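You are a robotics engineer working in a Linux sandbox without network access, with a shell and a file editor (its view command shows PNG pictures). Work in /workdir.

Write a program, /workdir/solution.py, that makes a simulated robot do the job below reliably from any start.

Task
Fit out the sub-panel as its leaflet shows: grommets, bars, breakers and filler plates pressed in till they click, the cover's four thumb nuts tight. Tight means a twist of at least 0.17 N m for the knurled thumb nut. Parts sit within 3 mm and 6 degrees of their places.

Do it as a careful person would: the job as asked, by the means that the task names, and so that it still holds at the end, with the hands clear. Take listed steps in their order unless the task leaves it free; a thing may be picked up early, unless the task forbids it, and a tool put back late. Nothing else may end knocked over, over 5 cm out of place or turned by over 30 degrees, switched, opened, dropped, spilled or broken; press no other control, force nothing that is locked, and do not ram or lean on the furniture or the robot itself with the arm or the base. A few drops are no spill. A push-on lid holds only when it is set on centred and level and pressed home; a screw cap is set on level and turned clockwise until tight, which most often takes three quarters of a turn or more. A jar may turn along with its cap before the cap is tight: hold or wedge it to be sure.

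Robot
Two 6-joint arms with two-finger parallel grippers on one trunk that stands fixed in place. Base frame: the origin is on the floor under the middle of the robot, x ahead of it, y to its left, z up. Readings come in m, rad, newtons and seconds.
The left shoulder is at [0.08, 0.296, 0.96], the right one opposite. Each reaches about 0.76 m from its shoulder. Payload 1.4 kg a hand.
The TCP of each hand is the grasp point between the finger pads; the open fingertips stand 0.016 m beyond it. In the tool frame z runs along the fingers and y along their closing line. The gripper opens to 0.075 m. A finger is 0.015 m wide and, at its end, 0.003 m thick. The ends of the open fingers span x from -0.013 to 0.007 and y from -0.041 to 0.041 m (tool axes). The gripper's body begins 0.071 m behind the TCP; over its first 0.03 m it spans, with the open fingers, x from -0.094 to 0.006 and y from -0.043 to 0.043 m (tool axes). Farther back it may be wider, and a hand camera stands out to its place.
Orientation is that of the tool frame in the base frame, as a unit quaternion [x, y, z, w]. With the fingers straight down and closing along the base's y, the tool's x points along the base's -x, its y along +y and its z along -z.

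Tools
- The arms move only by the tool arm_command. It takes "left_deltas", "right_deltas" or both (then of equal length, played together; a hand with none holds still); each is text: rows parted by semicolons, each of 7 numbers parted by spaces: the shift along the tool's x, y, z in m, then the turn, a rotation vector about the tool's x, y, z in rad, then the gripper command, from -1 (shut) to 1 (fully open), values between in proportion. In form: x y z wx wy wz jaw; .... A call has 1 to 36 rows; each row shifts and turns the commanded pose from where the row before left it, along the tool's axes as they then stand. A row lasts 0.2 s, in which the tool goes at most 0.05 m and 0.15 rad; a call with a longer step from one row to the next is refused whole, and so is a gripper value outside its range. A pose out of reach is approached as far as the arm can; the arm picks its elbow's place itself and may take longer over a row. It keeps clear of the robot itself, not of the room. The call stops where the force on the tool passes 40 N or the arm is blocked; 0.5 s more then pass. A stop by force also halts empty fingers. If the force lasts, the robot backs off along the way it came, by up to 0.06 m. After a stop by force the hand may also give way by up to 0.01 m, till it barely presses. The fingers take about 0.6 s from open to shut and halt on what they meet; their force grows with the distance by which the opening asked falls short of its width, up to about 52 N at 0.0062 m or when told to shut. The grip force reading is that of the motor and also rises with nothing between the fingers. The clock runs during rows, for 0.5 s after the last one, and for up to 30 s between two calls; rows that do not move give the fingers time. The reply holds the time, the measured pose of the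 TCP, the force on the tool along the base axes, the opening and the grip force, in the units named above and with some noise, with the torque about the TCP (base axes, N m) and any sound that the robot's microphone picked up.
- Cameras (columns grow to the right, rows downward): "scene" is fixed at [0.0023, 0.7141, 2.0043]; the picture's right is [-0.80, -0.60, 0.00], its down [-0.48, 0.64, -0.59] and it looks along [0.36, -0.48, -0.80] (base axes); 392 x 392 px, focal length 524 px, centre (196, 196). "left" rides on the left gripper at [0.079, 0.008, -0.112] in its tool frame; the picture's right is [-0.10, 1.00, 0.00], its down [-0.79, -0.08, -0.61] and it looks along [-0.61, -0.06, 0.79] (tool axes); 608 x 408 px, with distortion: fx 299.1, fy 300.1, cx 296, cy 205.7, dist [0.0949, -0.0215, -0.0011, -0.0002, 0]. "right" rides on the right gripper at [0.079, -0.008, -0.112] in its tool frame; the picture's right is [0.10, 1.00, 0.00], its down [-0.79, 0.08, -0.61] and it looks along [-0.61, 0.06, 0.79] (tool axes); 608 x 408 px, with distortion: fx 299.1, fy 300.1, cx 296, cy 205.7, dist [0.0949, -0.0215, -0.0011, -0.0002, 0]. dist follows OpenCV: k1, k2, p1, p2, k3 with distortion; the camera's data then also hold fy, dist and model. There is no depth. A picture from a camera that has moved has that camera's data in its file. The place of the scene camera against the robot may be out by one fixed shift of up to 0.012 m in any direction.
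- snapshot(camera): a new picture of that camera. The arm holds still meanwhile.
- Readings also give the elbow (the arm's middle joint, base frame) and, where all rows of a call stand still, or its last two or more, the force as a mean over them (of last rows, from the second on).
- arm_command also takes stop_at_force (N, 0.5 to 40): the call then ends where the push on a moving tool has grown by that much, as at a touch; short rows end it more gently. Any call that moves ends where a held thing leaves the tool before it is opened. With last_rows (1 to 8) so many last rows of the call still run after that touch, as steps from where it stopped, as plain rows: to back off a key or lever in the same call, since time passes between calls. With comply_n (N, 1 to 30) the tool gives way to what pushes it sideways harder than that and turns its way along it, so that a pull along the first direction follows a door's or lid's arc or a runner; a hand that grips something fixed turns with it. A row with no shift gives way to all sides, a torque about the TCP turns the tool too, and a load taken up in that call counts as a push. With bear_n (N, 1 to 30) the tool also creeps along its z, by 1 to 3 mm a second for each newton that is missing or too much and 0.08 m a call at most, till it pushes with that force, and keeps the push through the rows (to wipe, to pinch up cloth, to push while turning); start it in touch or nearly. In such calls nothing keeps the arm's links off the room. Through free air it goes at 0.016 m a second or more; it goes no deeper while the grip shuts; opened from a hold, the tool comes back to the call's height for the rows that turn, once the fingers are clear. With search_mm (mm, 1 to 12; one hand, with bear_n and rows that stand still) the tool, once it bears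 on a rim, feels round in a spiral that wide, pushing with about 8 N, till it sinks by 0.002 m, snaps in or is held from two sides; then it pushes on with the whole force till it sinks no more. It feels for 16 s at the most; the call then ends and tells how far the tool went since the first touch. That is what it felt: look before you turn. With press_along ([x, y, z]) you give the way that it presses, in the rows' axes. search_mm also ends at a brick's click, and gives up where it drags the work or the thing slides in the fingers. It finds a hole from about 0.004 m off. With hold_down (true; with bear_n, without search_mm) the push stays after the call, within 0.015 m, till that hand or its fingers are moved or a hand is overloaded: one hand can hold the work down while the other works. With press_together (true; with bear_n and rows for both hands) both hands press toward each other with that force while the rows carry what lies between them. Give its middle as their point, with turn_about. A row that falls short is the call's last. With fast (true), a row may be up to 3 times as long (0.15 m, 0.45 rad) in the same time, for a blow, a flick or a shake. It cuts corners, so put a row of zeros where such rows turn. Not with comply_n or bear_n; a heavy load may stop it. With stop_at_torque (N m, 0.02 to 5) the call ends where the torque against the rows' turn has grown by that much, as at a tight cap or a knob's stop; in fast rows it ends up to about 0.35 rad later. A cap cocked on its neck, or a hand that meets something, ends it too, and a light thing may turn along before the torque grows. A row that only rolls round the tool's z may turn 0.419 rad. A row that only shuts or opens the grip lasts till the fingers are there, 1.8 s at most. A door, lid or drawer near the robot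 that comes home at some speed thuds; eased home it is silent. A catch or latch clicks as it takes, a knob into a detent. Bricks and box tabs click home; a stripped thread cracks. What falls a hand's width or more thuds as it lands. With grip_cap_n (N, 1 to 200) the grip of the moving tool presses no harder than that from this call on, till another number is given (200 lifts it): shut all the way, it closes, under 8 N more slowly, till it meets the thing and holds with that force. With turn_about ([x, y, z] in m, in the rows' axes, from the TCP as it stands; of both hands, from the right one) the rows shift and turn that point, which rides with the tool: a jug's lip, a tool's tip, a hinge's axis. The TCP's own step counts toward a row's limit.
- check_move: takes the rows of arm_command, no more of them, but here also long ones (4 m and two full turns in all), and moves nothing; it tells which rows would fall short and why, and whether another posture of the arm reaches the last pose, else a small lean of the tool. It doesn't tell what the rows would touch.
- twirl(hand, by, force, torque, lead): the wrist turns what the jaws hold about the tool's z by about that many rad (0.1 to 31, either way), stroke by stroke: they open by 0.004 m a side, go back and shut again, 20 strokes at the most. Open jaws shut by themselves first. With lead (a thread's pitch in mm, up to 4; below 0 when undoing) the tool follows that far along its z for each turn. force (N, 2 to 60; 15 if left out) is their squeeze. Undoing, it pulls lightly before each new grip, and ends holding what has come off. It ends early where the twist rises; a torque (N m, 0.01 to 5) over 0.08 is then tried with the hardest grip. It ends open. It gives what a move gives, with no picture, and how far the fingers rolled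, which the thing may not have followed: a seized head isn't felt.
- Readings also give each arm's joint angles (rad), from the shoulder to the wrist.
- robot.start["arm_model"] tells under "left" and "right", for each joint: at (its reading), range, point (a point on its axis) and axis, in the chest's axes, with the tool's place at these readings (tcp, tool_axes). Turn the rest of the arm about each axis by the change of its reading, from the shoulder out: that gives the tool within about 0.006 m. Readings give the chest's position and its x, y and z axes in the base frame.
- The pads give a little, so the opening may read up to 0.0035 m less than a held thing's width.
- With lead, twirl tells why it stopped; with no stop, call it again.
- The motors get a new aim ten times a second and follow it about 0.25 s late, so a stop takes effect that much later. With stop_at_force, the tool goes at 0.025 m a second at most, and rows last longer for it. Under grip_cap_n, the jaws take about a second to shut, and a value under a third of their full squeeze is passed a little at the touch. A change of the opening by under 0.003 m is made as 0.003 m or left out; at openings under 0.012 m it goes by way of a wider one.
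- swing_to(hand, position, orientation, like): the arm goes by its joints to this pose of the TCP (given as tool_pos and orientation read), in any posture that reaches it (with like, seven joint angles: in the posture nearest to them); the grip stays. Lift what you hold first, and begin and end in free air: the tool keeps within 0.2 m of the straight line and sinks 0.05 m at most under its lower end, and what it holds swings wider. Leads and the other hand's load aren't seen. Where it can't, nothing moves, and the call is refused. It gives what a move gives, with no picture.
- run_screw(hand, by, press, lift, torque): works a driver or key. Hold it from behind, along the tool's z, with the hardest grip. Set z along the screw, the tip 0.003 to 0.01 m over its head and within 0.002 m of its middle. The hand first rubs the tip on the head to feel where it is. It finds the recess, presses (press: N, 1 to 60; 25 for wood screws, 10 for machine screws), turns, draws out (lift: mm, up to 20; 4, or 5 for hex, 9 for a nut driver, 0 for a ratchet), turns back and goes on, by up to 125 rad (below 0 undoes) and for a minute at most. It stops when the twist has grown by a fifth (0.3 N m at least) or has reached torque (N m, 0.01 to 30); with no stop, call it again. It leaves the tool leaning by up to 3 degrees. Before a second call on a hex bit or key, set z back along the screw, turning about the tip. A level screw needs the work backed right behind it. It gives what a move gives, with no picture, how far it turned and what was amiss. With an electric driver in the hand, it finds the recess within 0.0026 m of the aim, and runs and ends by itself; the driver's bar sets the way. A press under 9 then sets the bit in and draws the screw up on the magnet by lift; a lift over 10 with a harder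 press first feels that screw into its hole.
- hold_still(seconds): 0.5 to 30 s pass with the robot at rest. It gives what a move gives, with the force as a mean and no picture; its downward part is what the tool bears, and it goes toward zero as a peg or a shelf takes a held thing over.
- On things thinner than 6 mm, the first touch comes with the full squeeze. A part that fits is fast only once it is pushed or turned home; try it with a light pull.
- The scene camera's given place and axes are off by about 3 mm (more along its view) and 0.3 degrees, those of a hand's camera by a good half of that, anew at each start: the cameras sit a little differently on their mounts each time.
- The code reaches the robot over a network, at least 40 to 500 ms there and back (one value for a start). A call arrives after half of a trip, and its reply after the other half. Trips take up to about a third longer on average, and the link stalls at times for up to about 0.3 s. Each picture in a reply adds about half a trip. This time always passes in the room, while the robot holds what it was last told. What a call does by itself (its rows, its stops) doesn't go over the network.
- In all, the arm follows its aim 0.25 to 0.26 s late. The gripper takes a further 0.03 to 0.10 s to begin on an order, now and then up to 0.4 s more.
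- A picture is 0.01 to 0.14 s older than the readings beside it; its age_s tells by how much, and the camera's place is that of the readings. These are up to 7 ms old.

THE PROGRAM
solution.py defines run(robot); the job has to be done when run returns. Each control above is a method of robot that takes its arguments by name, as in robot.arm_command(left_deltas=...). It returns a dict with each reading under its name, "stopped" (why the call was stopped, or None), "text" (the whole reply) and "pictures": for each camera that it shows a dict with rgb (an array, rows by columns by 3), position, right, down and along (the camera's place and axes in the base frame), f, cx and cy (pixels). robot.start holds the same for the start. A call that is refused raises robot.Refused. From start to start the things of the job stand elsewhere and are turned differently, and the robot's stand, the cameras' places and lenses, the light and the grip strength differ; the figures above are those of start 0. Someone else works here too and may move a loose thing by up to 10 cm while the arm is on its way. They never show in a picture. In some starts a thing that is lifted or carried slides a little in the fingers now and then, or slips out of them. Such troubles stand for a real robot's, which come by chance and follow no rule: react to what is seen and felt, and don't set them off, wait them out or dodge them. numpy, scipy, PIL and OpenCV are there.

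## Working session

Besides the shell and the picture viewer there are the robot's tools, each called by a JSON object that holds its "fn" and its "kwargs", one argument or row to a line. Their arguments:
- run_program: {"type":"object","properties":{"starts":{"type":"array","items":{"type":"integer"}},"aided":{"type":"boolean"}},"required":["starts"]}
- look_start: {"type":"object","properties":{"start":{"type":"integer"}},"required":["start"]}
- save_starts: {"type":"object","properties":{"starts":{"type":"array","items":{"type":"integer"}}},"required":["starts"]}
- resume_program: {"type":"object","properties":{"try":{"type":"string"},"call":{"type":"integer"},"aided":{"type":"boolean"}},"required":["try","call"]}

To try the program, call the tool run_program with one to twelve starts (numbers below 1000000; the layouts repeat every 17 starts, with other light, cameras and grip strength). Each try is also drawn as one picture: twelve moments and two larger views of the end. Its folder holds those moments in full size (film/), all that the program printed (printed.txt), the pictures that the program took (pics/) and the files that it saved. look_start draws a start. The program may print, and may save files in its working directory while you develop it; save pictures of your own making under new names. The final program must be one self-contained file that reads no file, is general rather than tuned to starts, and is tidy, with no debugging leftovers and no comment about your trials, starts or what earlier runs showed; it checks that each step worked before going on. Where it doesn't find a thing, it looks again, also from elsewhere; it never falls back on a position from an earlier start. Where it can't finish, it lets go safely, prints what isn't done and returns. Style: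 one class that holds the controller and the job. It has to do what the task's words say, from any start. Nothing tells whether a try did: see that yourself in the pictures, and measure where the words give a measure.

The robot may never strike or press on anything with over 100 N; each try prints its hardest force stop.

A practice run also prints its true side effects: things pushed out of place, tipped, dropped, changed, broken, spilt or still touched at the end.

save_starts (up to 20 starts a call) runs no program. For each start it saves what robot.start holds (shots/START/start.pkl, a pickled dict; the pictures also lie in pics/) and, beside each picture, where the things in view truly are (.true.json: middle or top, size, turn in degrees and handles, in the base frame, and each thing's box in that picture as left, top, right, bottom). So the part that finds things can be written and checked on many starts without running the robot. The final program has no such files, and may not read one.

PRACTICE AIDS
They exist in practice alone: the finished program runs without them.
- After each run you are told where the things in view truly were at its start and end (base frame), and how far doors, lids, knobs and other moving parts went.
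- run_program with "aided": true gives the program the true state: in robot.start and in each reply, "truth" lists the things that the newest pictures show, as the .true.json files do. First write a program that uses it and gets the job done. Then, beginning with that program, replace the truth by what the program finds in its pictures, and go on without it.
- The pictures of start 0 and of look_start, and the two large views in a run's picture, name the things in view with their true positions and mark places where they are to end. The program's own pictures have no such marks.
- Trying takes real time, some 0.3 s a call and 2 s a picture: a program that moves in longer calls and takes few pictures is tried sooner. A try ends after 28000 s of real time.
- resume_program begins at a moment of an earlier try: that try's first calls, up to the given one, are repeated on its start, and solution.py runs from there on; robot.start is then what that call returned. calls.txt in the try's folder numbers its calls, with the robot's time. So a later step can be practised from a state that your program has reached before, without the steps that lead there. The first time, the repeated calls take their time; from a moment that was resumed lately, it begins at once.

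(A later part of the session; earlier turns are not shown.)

View /tmp/m.png

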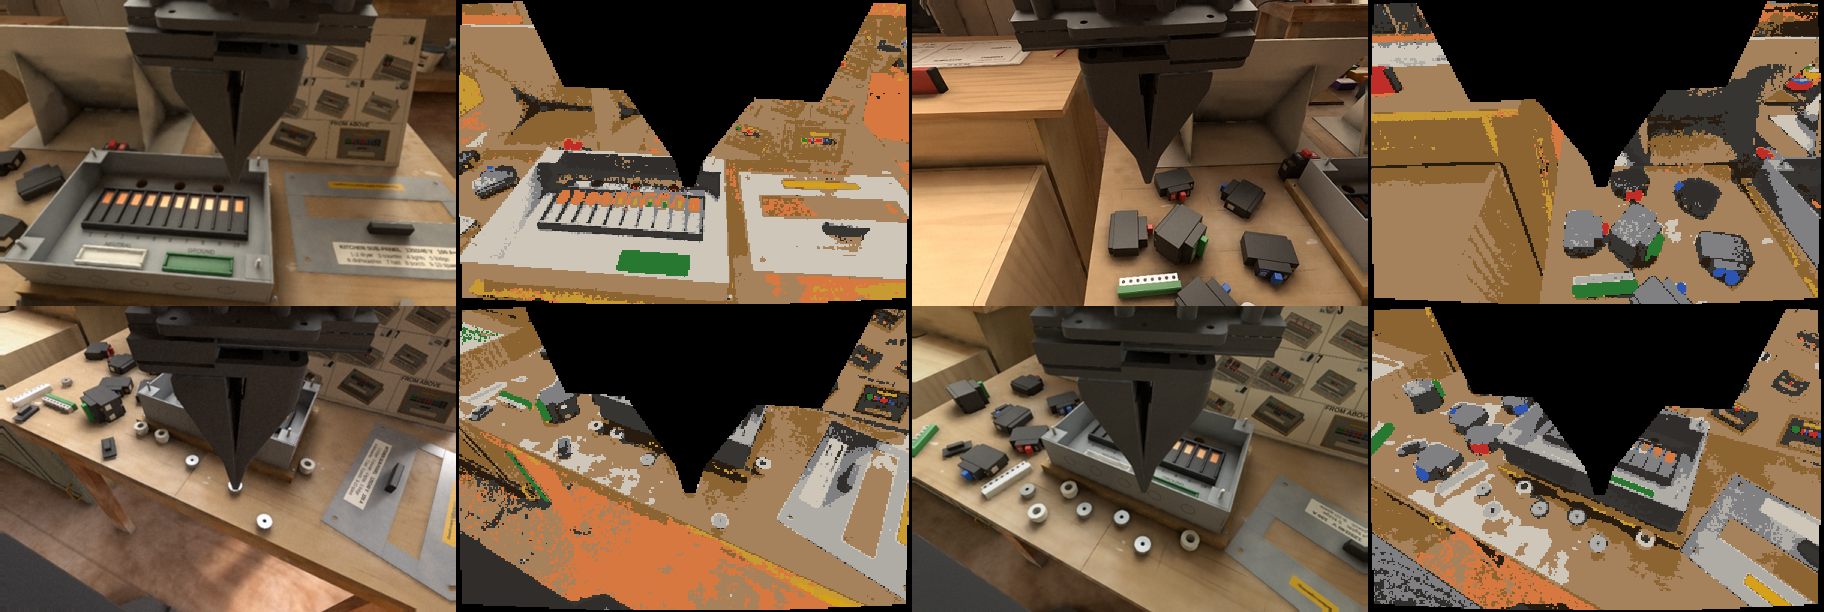

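```bash
cd /workdir; wc -l src/* tools/*.py; ls
```

```text
   164 src/a_geom.py
   271 src/b_vision.py
    49 src/c_models.py
   108 src/d_parts.py
   135 src/e_job.py
    42 src/f_motion.py
   120 src/g_find.py
    51 tools/arm.py
    33 tools/ba.py
    36 tools/ba2.py
    51 tools/base.py
    35 tools/base2.py
     5 tools/build.py
     6 tools/cal3.py
    20 tools/cal4.py
    50 tools/calfit.py
    12 tools/crop.py
    16 tools/dbg.py
    35 tools/dev.py
    41 tools/exp.py
    23 tools/hm.py
    29 tools/hm2.py
    14 tools/hm3.py
     9 tools/hm4.py
    42 tools/hm5.py
    31 tools/kin.py
    13 tools/mont.py
    65 tools/pm.py
    28 tools/t1.py
    21 tools/t10.py
    16 tools/t11.py
     7 tools/t12.py
     7 tools/t2.py
    14 tools/t3.py
    25 tools/t4.py
    21 tools/t5.py
     7 tools/t6.py
     8 tools/t7.py
    16 tools/t8.py
    17 tools/t9.py
    44 tools/tune.py
   182 tools/vis.py
    25 tools/x1.py
  1944 total
data
pics
runs
shots
solution.py
src
start0
tools
v
```

```bash
cd /workdir; cat src/a_geom.py src/b_vision.py
```

```text
"""Fit out the sub-panel: grommets, bars, breakers, cover, thumb nuts and filler plates.

Everything is found by fitting solid models to the hand cameras' pictures. The panel also serves as the
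target on which the arms' readings are calibrated. Poses are 4 x 4 matrices in metres; models are drawn in mm.
"""
from functools import lru_cache
from types import SimpleNamespace as NS

import cv2
import numpy as np
from scipy.spatial import ConvexHull
from scipy.spatial.transform import Rotation

# ---------------------------------------------------------------- poses

X, Y, Z = 0, 1, 2
UP = np.array([0.0, 0.0, 1.0])


def frame(shift=(0, 0, 0), turn=(0, 0, 0)):
    shift, turn = np.broadcast_arrays(np.asarray(shift, float), np.asarray(turn, float))
    T = np.zeros(shift.shape[:-1] + (4, 4))
    T[..., :3, :3] = Rotation.from_rotvec(turn.reshape(-1, 3).copy()).as_matrix().reshape(T[..., :3, :3].shape)
    T[..., :3, 3], T[..., 3, 3] = shift, 1
    return T


def about(axis, angle):
    angle = np.asarray(angle, float)
    T = np.zeros(angle.shape + (4, 4))
    i, j = (axis + 1) % 3, (axis + 2) % 3
    T[..., axis, axis] = T[..., 3, 3] = 1
    T[..., i, i] = T[..., j, j] = np.cos(angle)
    T[..., j, i] = np.sin(angle)
    T[..., i, j] = -T[..., j, i]
    return T


def inv(T):
    out = np.zeros_like(T)
    out[..., :3, :3] = np.swapaxes(T[..., :3, :3], -1, -2)
    out[..., :3, 3] = -(out[..., :3, :3] @ T[..., :3, 3:])[..., 0]
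    out[..., 3, 3] = 1
    return out


def put(T, points):
    """Points (n, 3) carried by one pose or by each of a stack of poses; one point by one pose."""
    points = np.asarray(points, float)
    shift = T[..., :3, 3] if points.ndim == 1 else T[..., None, :3, 3]
    return points @ np.swapaxes(T[..., :3, :3], -1, -2) + shift


def twist(T):
    """A pose as its shift and rotation vector."""
    turn = Rotation.from_matrix(T[..., :3, :3].reshape(-1, 3, 3)).as_rotvec()
    return np.concatenate([T[..., :3, 3], turn.reshape(T.shape[:-2] + (3,))], -1)


def untwist(v):
    return frame(v[..., :3], v[..., 3:])


def flat_poses(rows, height):
    """Level poses from rows of x, y and yaw."""
    T = about(Z, rows[..., 2])
    T[..., :2, 3], T[..., Z, 3] = rows[..., :2], height
    return T


def lifted(T, height):
    return frame(np.multiply.outer(height, UP)) @ T


def norm(v):
    return np.linalg.norm(v, axis=-1)


def grid(*axes):
    return np.stack(np.meshgrid(*axes, indexing='ij'), -1).reshape(-1, len(axes))


def settle_fit(misses, x, trusted):
    """Robust least squares for a nearly linear problem; the first `trusted` misses are never outliers."""
    for _ in range(2):
        r = misses(x)
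        J = np.array([misses(x + d) - r for d in 1e-5 * np.eye(len(x))]).T * 1e5
        w = np.ones(len(r))
        for _ in range(8):
            d = -np.linalg.solve(J.T @ (J * w[:, None]), J.T @ (w * r))
            w[trusted:] = 1 / (1 + ((r + J @ d)[trusted:] / 2.5) ** 2)
        x = x + d
    return x


# ---------------------------------------------------------------- the arm

AXES = (Z, Y, Y, Y, X, Z)
JOINTS = [0, 1, 3, 4, 5, 6]
MASSES = ((1, (0, 0, 0.13), 1.2), (2, (-0.04, 0, 0.12), 0.9), (3, (0, 0, 0.04), 0.4), (4, (0, 0, 0.02), 0.4),
          (5, (0, 0, 0.07), 0.6))


def arm_geometry(model, chest):
    """Links and limits of an arm, with its joints counted from the upright posture."""
    at, axis, point, limits = (np.array(model[key])[JOINTS] for key in ('at', 'axis', 'point', 'range'))
    side = np.sign(axis[0, Z])
    sign, zero = np.array([side, 1, 1, 1, side, side]), np.array([0, 0, 0, 0, np.pi / 2, 0])
    q = (at - zero) * sign
    point = np.vstack([point, model['tcp']]) + chest
    point[4] = point[5] = point[5] + axis[5] * ((point[4] - point[5]) @ axis[5])
    links, T = [], np.eye(4)
    for i in range(7):
        links.append(put(inv(T), point[i]))
        T = T @ frame(links[-1]) @ (about(AXES[i], q[i]) if i < 6 else np.eye(4))
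    limits = np.sort((limits - zero[:, None]) * sign[:, None], 1)
    return NS(links=np.array(links), shifts=frame(links), limits=limits, sign=sign, zero=zero)


def link_frames(arm, q):
    T, out = np.eye(4), []
    for i in range(6):
        T = T @ arm.shifts[i] @ about(AXES[i], q[..., i])
        out.append(T)
    return out + [T @ arm.shifts[6]]


def forward(arm, q):
    return link_frames(arm, q)[6]


def inverse(arm, T):
    L, R = arm.links, T[..., :3, :3]
    wrist = T[..., :3, 3] - R @ L[6] - L[0]
    q0 = np.arctan2(wrist[..., Y], wrist[..., X])
    M = about(Z, -q0)[..., :3, :3] @ R
    pitch = np.arctan2(M[..., 0, 2], M[..., 2, 2]) % (2 * np.pi)
    r = np.hypot(wrist[..., X], wrist[..., Y]) - L[1, X] - L[4, Z] * np.sin(pitch)
    h = wrist[..., Z] - L[1, Z] - L[4, Z] * np.cos(pitch)
    upper, fore = L[2, Z], np.hypot(L[3, X], L[3, Z])
    elbow = np.arccos(((r * r + h * h - upper ** 2 - fore ** 2) / (2 * upper * fore)).clip(-1, 1))
    q1 = np.arctan2(r, h) - np.arctan2(fore * np.sin(elbow), upper + fore * np.cos(elbow))
    q2 = elbow + np.arctan2(-L[3, X], L[3, Z])
    return np.stack([q0, q1, q2, pitch - q1 - q2, -np.arcsin(M[..., 1, 2].clip(-1, 1)),
                     np.arctan2(M[..., 1, 0], M[..., 1, 1])], -1)


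def slack(arm, q):
    """How far a posture is from the joints' limits and from a stretched elbow."""
    return np.minimum(np.minimum(q - arm.limits[:, 0], arm.limits[:, 1] - q).min(-1), q[..., 2] - 0.45)


def sag(arm, q):
    """What the joints give under the arm's weight, unseen by the motors."""
    F = link_frames(arm, q)
    torque = np.zeros(q.shape)
    for j in (3, 4):
        for link, centre, mass in MASSES:
            if link >= j:
                lever = F[link][..., :3, :3] @ np.array(centre) + F[link][..., :3, 3] - F[j][..., :3, 3]
                torque[..., j] -= (np.cross(lever, 9.81 * mass * UP) * F[j][..., :3, AXES[j]]).sum(-1)
    return np.array([0, 0, 0, 0.009, 0, 0]) * torque + np.array([0, 0, 0, 0.002, 0.004, 0]) * np.tanh(torque / 0.1)


# ---------------------------------------------------------------- solid models and their fit to pictures

PAINTS = dict(wood=(165, 130, 92), board=(140, 100, 50), steel=(128, 128, 130), black=(48, 45, 42), hole=(40, 28, 16),
              copper=(215, 120, 65), white=(205, 198, 185), metal=(175, 172, 166), green=(40, 120, 50),
              red=(190, 45, 40), blue=(45, 85, 175), brass=(200, 155, 50), yellow=(215, 160, 25), hand=(55, 53, 50))
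PAINT = {name: i for i, name in enumerate(PAINTS)}
COLOURS = [PAINT[name] for name in ('green', 'red', 'blue', 'yellow', 'copper')]
TINT = np.log(np.array(list(PAINTS.values()), float) + 20)
OPPONENT = np.array([[1 / 3, 1 / 3, 1 / 3], [0.9, -0.9, 0], [0.45, 0.45, -0.9]])


def solid(paint, corners, step=2.5, edges=True):
    """A convex solid, with marks spread along its edges."""
    pts = np.array(corners, float) / 1000
    hull = ConvexHull(pts)
    planes, face = np.unique(np.round(hull.equations, 6) + 0.0, axis=0, return_inverse=True)
    marks = []
    for i, neighbours in enumerate(hull.neighbors if edges else []):
        for j in neighbours:
            if i < j and face[i] != face[j]:
                a, b = pts[list(set(hull.simplices[i]) & set(hull.simplices[j]))]
                count = max(1, round(norm(b - a) * 1000 / step))
                for t in (np.arange(count) + 0.5) / count:
                    marks.append([*(a + t * (b - a)), *(b - a) / norm(b - a), *planes[face[i], :3], *planes[face[j], :3]])
    low, high = pts.min(0), pts.max(0)
    return NS(paint=PAINT[paint], planes=planes, pts=pts, faces=pts[hull.simplices], normals=hull.equations[:, :3],
              low=low, high=high, radius=norm(pts - (low + high) / 2).max(), marks=np.array(marks).reshape(-1, 12))


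def box(paint, x, y, z, **options):
    """x and y are spans, or lengths about zero."""
    x, y = [(-v / 2, v / 2) if np.isscalar(v) else v for v in (x, y)]
    return solid(paint, grid(x, y, z), **options)


def rod(paint, at, diameter, span, axis=Z, sides=16, **options):
    angle = (np.arange(sides) + 0.5) * 2 * np.pi / sides
    radius = np.resize(diameter, 2) / 2 / np.cos(np.pi / sides) ** 0.67
    pts = np.array([(at[0] + r * np.cos(a), at[1] + r * np.sin(a), h) for a in angle for r, h in zip(radius, span)])
    return solid(paint, pts[:, {Z: [0, 1, 2], Y: [0, 2, 1]}[axis]], **options)


def shape(solids):
    low, high = np.min([s.low for s in solids], 0), np.max([s.high for s in solids], 0)
    return NS(solids=solids, marks=np.vstack([s.marks for s in solids]), low=low, high=high, corners=grid(*zip(low, high)),
              owner=np.concatenate([np.full(len(s.marks), i) for i, s in enumerate(solids)]),
              mids=np.array([(s.low + s.high) / 2 for s in solids]), radii=np.array([s.radius for s in solids]))


def cast(scene, rays):
    """The nearest hit of each camera ray on a list of (shape, pose in the camera's frame)."""
    n = len(rays)
    hit = NS(depth=np.full(n, 9.0), thing=np.full(n, -1), solid=np.full(n, -1), paint=np.full(n, -1),
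             normal=np.zeros((n, 3)))
    length2 = (rays ** 2).sum(1)
    for k, (model, T) in enumerate(scene):
        eye, local = -T[:3, 3] @ T[:3, :3], rays @ T[:3, :3]
        rel = model.mids - eye
        near = (rel ** 2).sum(1)[:, None] - np.maximum(rel @ local.T, 0) ** 2 / length2 < model.radii[:, None] ** 2
        for i in np.flatnonzero(near.any(1)):
            s, idx = model.solids[i], np.flatnonzero(near[i])
            slope = s.planes[:, :3] @ local[idx].T + 1e-12
            t = -(s.planes[:, :3] @ eye + s.planes[:, 3])[:, None] / slope
            enter = np.where(slope < 0, t, -9)
            first = enter.max(0)
            ok = (first < np.where(slope > 0, t, 9).min(0)) & (first > 0) & (first < hit.depth[idx])
            if ok.any():
                idx = idx[ok]
                hit.depth[idx], hit.thing[idx], hit.solid[idx], hit.paint[idx] = first[ok], k, i, s.paint
                hit.normal[idx] = s.planes[enter[:, ok].argmax(0), :3] @ T[:3, :3].T
    return hit


def develop(picture):
    """A picture freed of its distortion, with the camera's pose as it was read."""
    (h, w), f, centre = picture['rgb'].shape[:2], picture['f'], np.array([picture['cx'], picture['cy']])
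    lens = np.array([[f, 0, centre[0]], [0, picture.get('fy', f), centre[1]], [0, 0, 1]])
    f *= 1.06
    ideal = np.array([[f, 0, centre[0]], [0, f, centre[1]], [0, 0, 1]])
    distortion = np.array(picture.get('dist', np.zeros(5)), float)
    mx, my = cv2.initUndistortRectifyMap(lens, distortion, None, ideal, (w, h), cv2.CV_32FC1)
    rgb = cv2.remap(picture['rgb'].astype(np.float32), mx, my, cv2.INTER_CUBIC, borderMode=cv2.BORDER_REPLICATE)
    axes = Rotation.from_matrix(np.array([picture[key] for key in ('right', 'down', 'along')]).T)
    return NS(log=np.log(cv2.GaussianBlur(rgb.clip(0, 255), (0, 0), 0.8) + 20), f=f, centre=centre, size=np.array([w, h]),
              rgb=rgb.clip(0, 255).astype(np.uint8),  #dbg
              valid=(mx > 1) & (mx < w - 2) & (my > 3) & (my < h - 2), read=frame(picture['position'], axes.as_rotvec()))


def pixels(view, P):
    return P[..., :2] / np.maximum(P[..., 2:], 1e-3) * view.f + view.centre


def rays_at(view, uv):
    return np.c_[(uv - view.centre) / view.f, np.ones(len(uv))]


def sample(image, uv):
    flat = np.asarray(uv, np.float32).reshape(-1, 2)
    where = np.vstack([flat, np.zeros((256 - len(flat) % 256, 2), np.float32)]).reshape(-1, 256, 2)
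    out = cv2.remap(image, where, None, cv2.INTER_LINEAR, borderMode=cv2.BORDER_REPLICATE)
    return out.reshape(-1, *image.shape[2:])[:len(flat)].reshape(*uv.shape[:-1], *image.shape[2:])


def outline(view, model, T, others=()):
    """The edge marks of a model that the camera can see, with the colour step expected across each."""
    m, R = model.marks, T[:3, :3]
    P = put(T, m[:, :3])
    front_a, front_b = (m[:, 6:9] @ R.T * P).sum(1) < 0, (m[:, 9:] @ R.T * P).sum(1) < 0
    smooth = (m[:, 6:9] * m[:, 9:]).sum(1) > 0.85
    uv = pixels(view, P)
    inside = (P[:, Z] > 0.02) & (uv > 3).all(1) & (uv < view.size - 4).all(1)
    idx = np.flatnonzero(np.where(smooth, front_a != front_b, front_a | front_b) & inside)
    idx = idx[view.valid[uv[idx, 1].astype(int), uv[idx, 0].astype(int)]]
    P, uv = P[idx], uv[idx]
    along = pixels(view, P + m[idx, 3:6] @ R.T * 1e-3) - uv
    span = norm(along) + 1e-9
    normal = along[:, ::-1] * (-1, 1) / span[:, None]
    hit = cast([(model, T), *others], rays_at(view, np.vstack([uv + normal * d for d in (-0.15, 0.15, -2, 2)])))
    thing, owner, depth, paint, face = (a.reshape(4, len(idx), *a.shape[1:])
                                        for a in (hit.thing, hit.solid, hit.depth, hit.paint, hit.normal))
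    before = depth < P[:, Z] - 0.002
    own = ((thing[:2] == 0) & (owner[:2] == model.owner[idx]) & (np.abs(depth[:2] - P[:, Z]) < 0.002)).any(0)
    covered = before[:2].any(0) | ((thing[2:] != 0) & before[2:]).any(0)
    differs = (paint[2] != paint[3]) | ((face[2] * face[3]).sum(1) < 0.8) | (np.abs(depth[2] - depth[3]) > 0.012)
    clean = (paint[0] == paint[2]) & (paint[1] == paint[3])
    keep = own & ~covered & differs & clean & (span > 0.25e-3 * view.f / P[:, Z])
    step = np.where((paint[2:] >= 0).all(0)[:, None], TINT[paint[3]] - TINT[paint[2]], 0) @ OPPONENT.T
    return NS(idx=idx[keep], pts=m[idx[keep], :3], normal=normal[keep], step=step[keep], uv=uv[keep])


def matches(view, marks, uv, reach):
    """For each mark: how far across its edge the picture's edge lies, and how sure that is."""
    t = np.arange(-reach - 1.5, reach + 1.6, 0.5)
    profile = sample(view.log, uv[:, None] + marks.normal[:, None] * t[:, None]) @ OPPONENT.T
    slope, t = profile[:, 2:] - profile[:, :-2], t[1:-1]
    size = norm(marks.step)[:, None]
    signed = np.maximum((slope * (marks.step / (size + 1e-9))[:, None]).sum(2), 0)
    r = np.where(size > 0.45, signed, np.abs(slope[..., 0]))
    peak = (r[:, 1:-1] >= r[:, :-2]) & (r[:, 1:-1] > r[:, 2:])
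    merit = peak * np.sqrt(r[:, 1:-1]) * np.exp(-0.5 * (t[1:-1] / (0.8 * reach)) ** 2)
    k, found = merit.argmax(1) + 1, merit.max(1) > 0
    a, b, c = (r[np.arange(len(k)), k + d] for d in (-1, 0, 1))
    offset = t[k] + 0.25 * (a - c) / np.minimum(a - 2 * b + c, -1e-6)
    return found * offset, found * b ** 2 / (b ** 2 + 0.04 ** 2)


def jacobian(view, T, marks):
    """Pixels across each edge per small shift and turn of the model in its own axes."""
    P = put(T, marks.pts)
    g = np.c_[marks.normal, -(marks.normal * P[:, :2]).sum(1) / P[:, Z]] * (view.f / P[:, 2:]) @ T[:3, :3]
    return np.c_[g, np.cross(marks.pts, g)]


def fit(view, model, T, others=(), prior=None, reaches=(8, 5, 3, 2, 1.5), centre=None):
    """Draw a model's pose in the camera's frame onto the picture's edges; None if too little of it shows."""
    prior = stiffness(0.02, 0.2) if prior is None else prior
    back = inv(T if centre is None else centre)
    for reach in reaches:
        marks = outline(view, model, T, others)
        if len(marks.idx) < 10:
            return None
        for _ in range(3):
            offset, sure = matches(view, marks, pixels(view, put(T, marks.pts)), reach)
            J, away, d = jacobian(view, T, marks), twist(back @ T), np.zeros(6)
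            for scale in (reach, reach / 2, reach / 3):
                w = sure / (1 + ((offset - J @ d) / scale) ** 2) ** 2 / 4
                info = J.T @ (J * w[:, None])
                d = np.linalg.solve(info + prior, J.T @ (w * offset) - prior @ away)
            T = T @ untwist(d)
    good = sure * np.exp(-0.5 * ((offset - J @ d) / 0.7) ** 2)
    return NS(T=T, info=info, score=good.mean(), count=len(good), marks=marks, good=good)


def stiffness(shift, turn):
    """The information matrix of a pose that is known to within these spreads."""
    return np.diag(1 / np.r_[np.resize(shift, 3), np.resize(turn, 3)] ** 2)


# Lightness, warmth and greenness of each paint against the table's wood, and their spreads.
LOOKS = dict(wood=((-0.05, 0, 0), (0.22, 0.06, 0.015)), board=((-0.34, 0.12, 0.02), (0.2, 0.07, 0.017)),
             steel=((-0.1, -0.33, -0.025), (0.34, 0.08, 0.013)), black=((-0.55, -0.32, -0.022), (0.42, 0.1, 0.013)),
             hole=((-1.3, 0.1, -0.01), (0.25, 0.15, 0.035)), copper=((-0.1, 0.35, -0.06), (0.35, 0.18, 0.035)),
             white=((0.35, -0.28, -0.013), (0.22, 0.07, 0.012)), metal=((0.2, -0.33, -0.02), (0.28, 0.07, 0.012)),
             green=((-0.35, -0.36, 0.35), (0.45, 0.13, 0.11)), red=((-0.2, 0.42, -0.35), (0.45, 0.26, 0.11)),
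             blue=((-0.15, -0.97, -0.08), (0.4, 0.25, 0.035)), brass=((0, 0.37, 0.16), (0.4, 0.12, 0.05)),
             yellow=((0, 0.55, 0.23), (0.27, 0.22, 0.08)), hand=((-0.8, -0.2, -0.02), (0.25, 0.09, 0.015)))
COARSE = 2


def coarse_pixels(view):
    return grid(np.arange(0, view.size[1], COARSE), np.arange(0, view.size[0], COARSE))[:, ::-1].astype(float)


def rate_paints(view):
    """How well each paint suits each pixel of a coarse grid; the table in the picture sets the white balance."""
    features = view.log[::COARSE, ::COARSE] @ np.array([[1 / 3, 1, -0.5], [1 / 3, 0, 1], [1 / 3, -1, -0.5]])
    rays = rays_at(view, coarse_pixels(view)) @ view.pose[:3, :3].T
    spot = view.pose[:3, 3] + rays * ((TABLE_Z - view.pose[Z, 3]) / np.minimum(rays[:, 2:], -1e-3))
    near = (np.abs(spot[:, :2] - (0.45, 0)) < (0.3, 0.55)).all(1).reshape(features.shape[:2])
    seen = features[near & view.valid[::COARSE, ::COARSE]]
    wood = np.array([4.9, 0.38, 0.03])
    for spread in ((1, 0.12, 0.05), (1, 0.1, 0.04), (0.5, 0.08, 0.03), (0.5, 0.06, 0.02), (0.4, 0.05, 0.02)):
        w = np.exp(-0.5 * (((seen - wood) / spread) ** 2).sum(1))
        wood = (w @ seen + wood) / (w.sum() + 1)
    view.features, view.wood = features - wood, wood  #dbg
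    mean, spread = np.array([LOOKS[name] for name in PAINTS], np.float32).transpose(1, 0, 2)
    off = (((features - wood).astype(np.float32)[..., None, :] - mean) / spread) ** 2
    suits = -2.5 * np.log1p(off.sum(-1) / 4) - 0.3 * np.log(spread.prod(1))
    return np.maximum(suits - suits.max(-1, keepdims=True), -4)


def speckles(model, count):
    """Points spread over a model's open surface: place, normal, paint and the area that each stands for."""
    random, rows = np.random.default_rng(0), []
    areas = [norm(np.cross(s.faces[:, 1] - s.faces[:, 0], s.faces[:, 2] - s.faces[:, 0])) / 2 for s in model.solids]
    worth = [4 if s.paint in COLOURS else 1 for s in model.solids]
    for s, area, k in zip(model.solids, areas, worth):
        n = int(np.ceil(count * k * area.sum() / sum(a.sum() for a in areas)))
        which = np.searchsorted(np.cumsum(area) / area.sum(), (np.arange(n) + 0.5) / n)
        pts = np.einsum('nk,nki->ni', random.dirichlet((1, 1, 1), n), s.faces[which])
        above = pts + s.normals[which] * 4e-4
        free = np.all([(above @ o.planes[:, :3].T + o.planes[:, 3]).max(1) > 0 for o in model.solids], 0)
        rows.append(np.c_[pts, s.normals[which], np.full(n, s.paint), np.full(n, area.sum() / n)][free])
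    return np.vstack(rows)


def explain(view, scene, afresh=True):
    """Note on a view's coarse grid the paint and depth that the known things (shape, pose) account for."""
    size = view.suits.shape[:2]
    if afresh:
        view.depth, view.paint = 9.0 * view.valid[::COARSE, ::COARSE], np.zeros(size, int)
        view.depth[[0, -1]] = view.depth[:, [0, -1]] = 0
        view.gain = view.suits - view.suits[..., :1]
    for model, T in scene:
        T = inv(view.pose) @ T
        corners = put(T, model.corners)
        uv = pixels(view, corners) / COARSE if corners[:, Z].min() > 0.01 else np.array([(0, 0), view.size])
        (u0, v0), (u1, v1) = (np.clip(limit, 0, size[::-1]).astype(int) for limit in (uv.min(0), uv.max(0) + 2))
        v, u = grid(np.arange(v0, v1), np.arange(u0, u1)).T
        hit = cast([(model, T)], rays_at(view, np.c_[u, v] * COARSE))
        near = (hit.thing >= 0) & (hit.depth < view.depth[v, u])
        v, u, paint = v[near], u[near], hit.paint[near]
        view.depth[v, u], view.paint[v, u] = hit.depth[near], paint
        view.gain[v, u] = view.suits[v, u] - view.suits[v, u, paint][:, None]


def gains(view, dots, poses):
    """For each pose: how much better the picture is explained with the thing there, and the pixels seen."""
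    T = (inv(view.pose) @ poses).astype(np.float32)
    dots = dots.astype(np.float32)
    P = T[:, :3, :3] @ dots[:, :3].T + T[:, :3, 3:]
    facing = -(np.einsum('nji,nj->ni', T[:, :3, :3], T[:, :3, 3]) @ dots[:, 3:6].T + (dots[:, :3] * dots[:, 3:6]).sum(1))
    depth = np.maximum(P[:, Z], 0.01)
    u, v = (((P[:, i] / depth * view.f + view.centre[i]) / COARSE + 0.5).clip(0, view.depth.shape[1 - i] - 1).astype(int)
            for i in (X, Y))
    area = np.maximum(facing, 0) * dots[:, 7] * view.f ** 2 / depth ** 3 * (depth < view.depth[v, u] + 0.003)
    return (area * view.gain[v, u, dots[:, 6].astype(int)]).sum(1), area.sum(1)


def edge_gains(view, marks, poses, blur):
    """For each pose in the camera's frame: how much of the expected colour steps the picture shows there."""
    soft = cv2.GaussianBlur(view.log, (0, 0), blur) @ OPPONENT.T.astype(np.float32)
    size = norm(marks.step)
    use = np.flatnonzero(size > 0.45)
    use = use[::len(use) // 160 + 1]
    uv = pixels(view, put(poses, marks.pts[use]))
    step = sample(soft, uv + blur * marks.normal[use]) - sample(soft, uv - blur * marks.normal[use])
    agree = (step * (marks.step[use] / size[use, None])).sum(-1) * sample(view.valid.astype(np.float32), uv)
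    return np.sqrt(agree.clip(0)).sum(-1) / max(len(use), 1)
```

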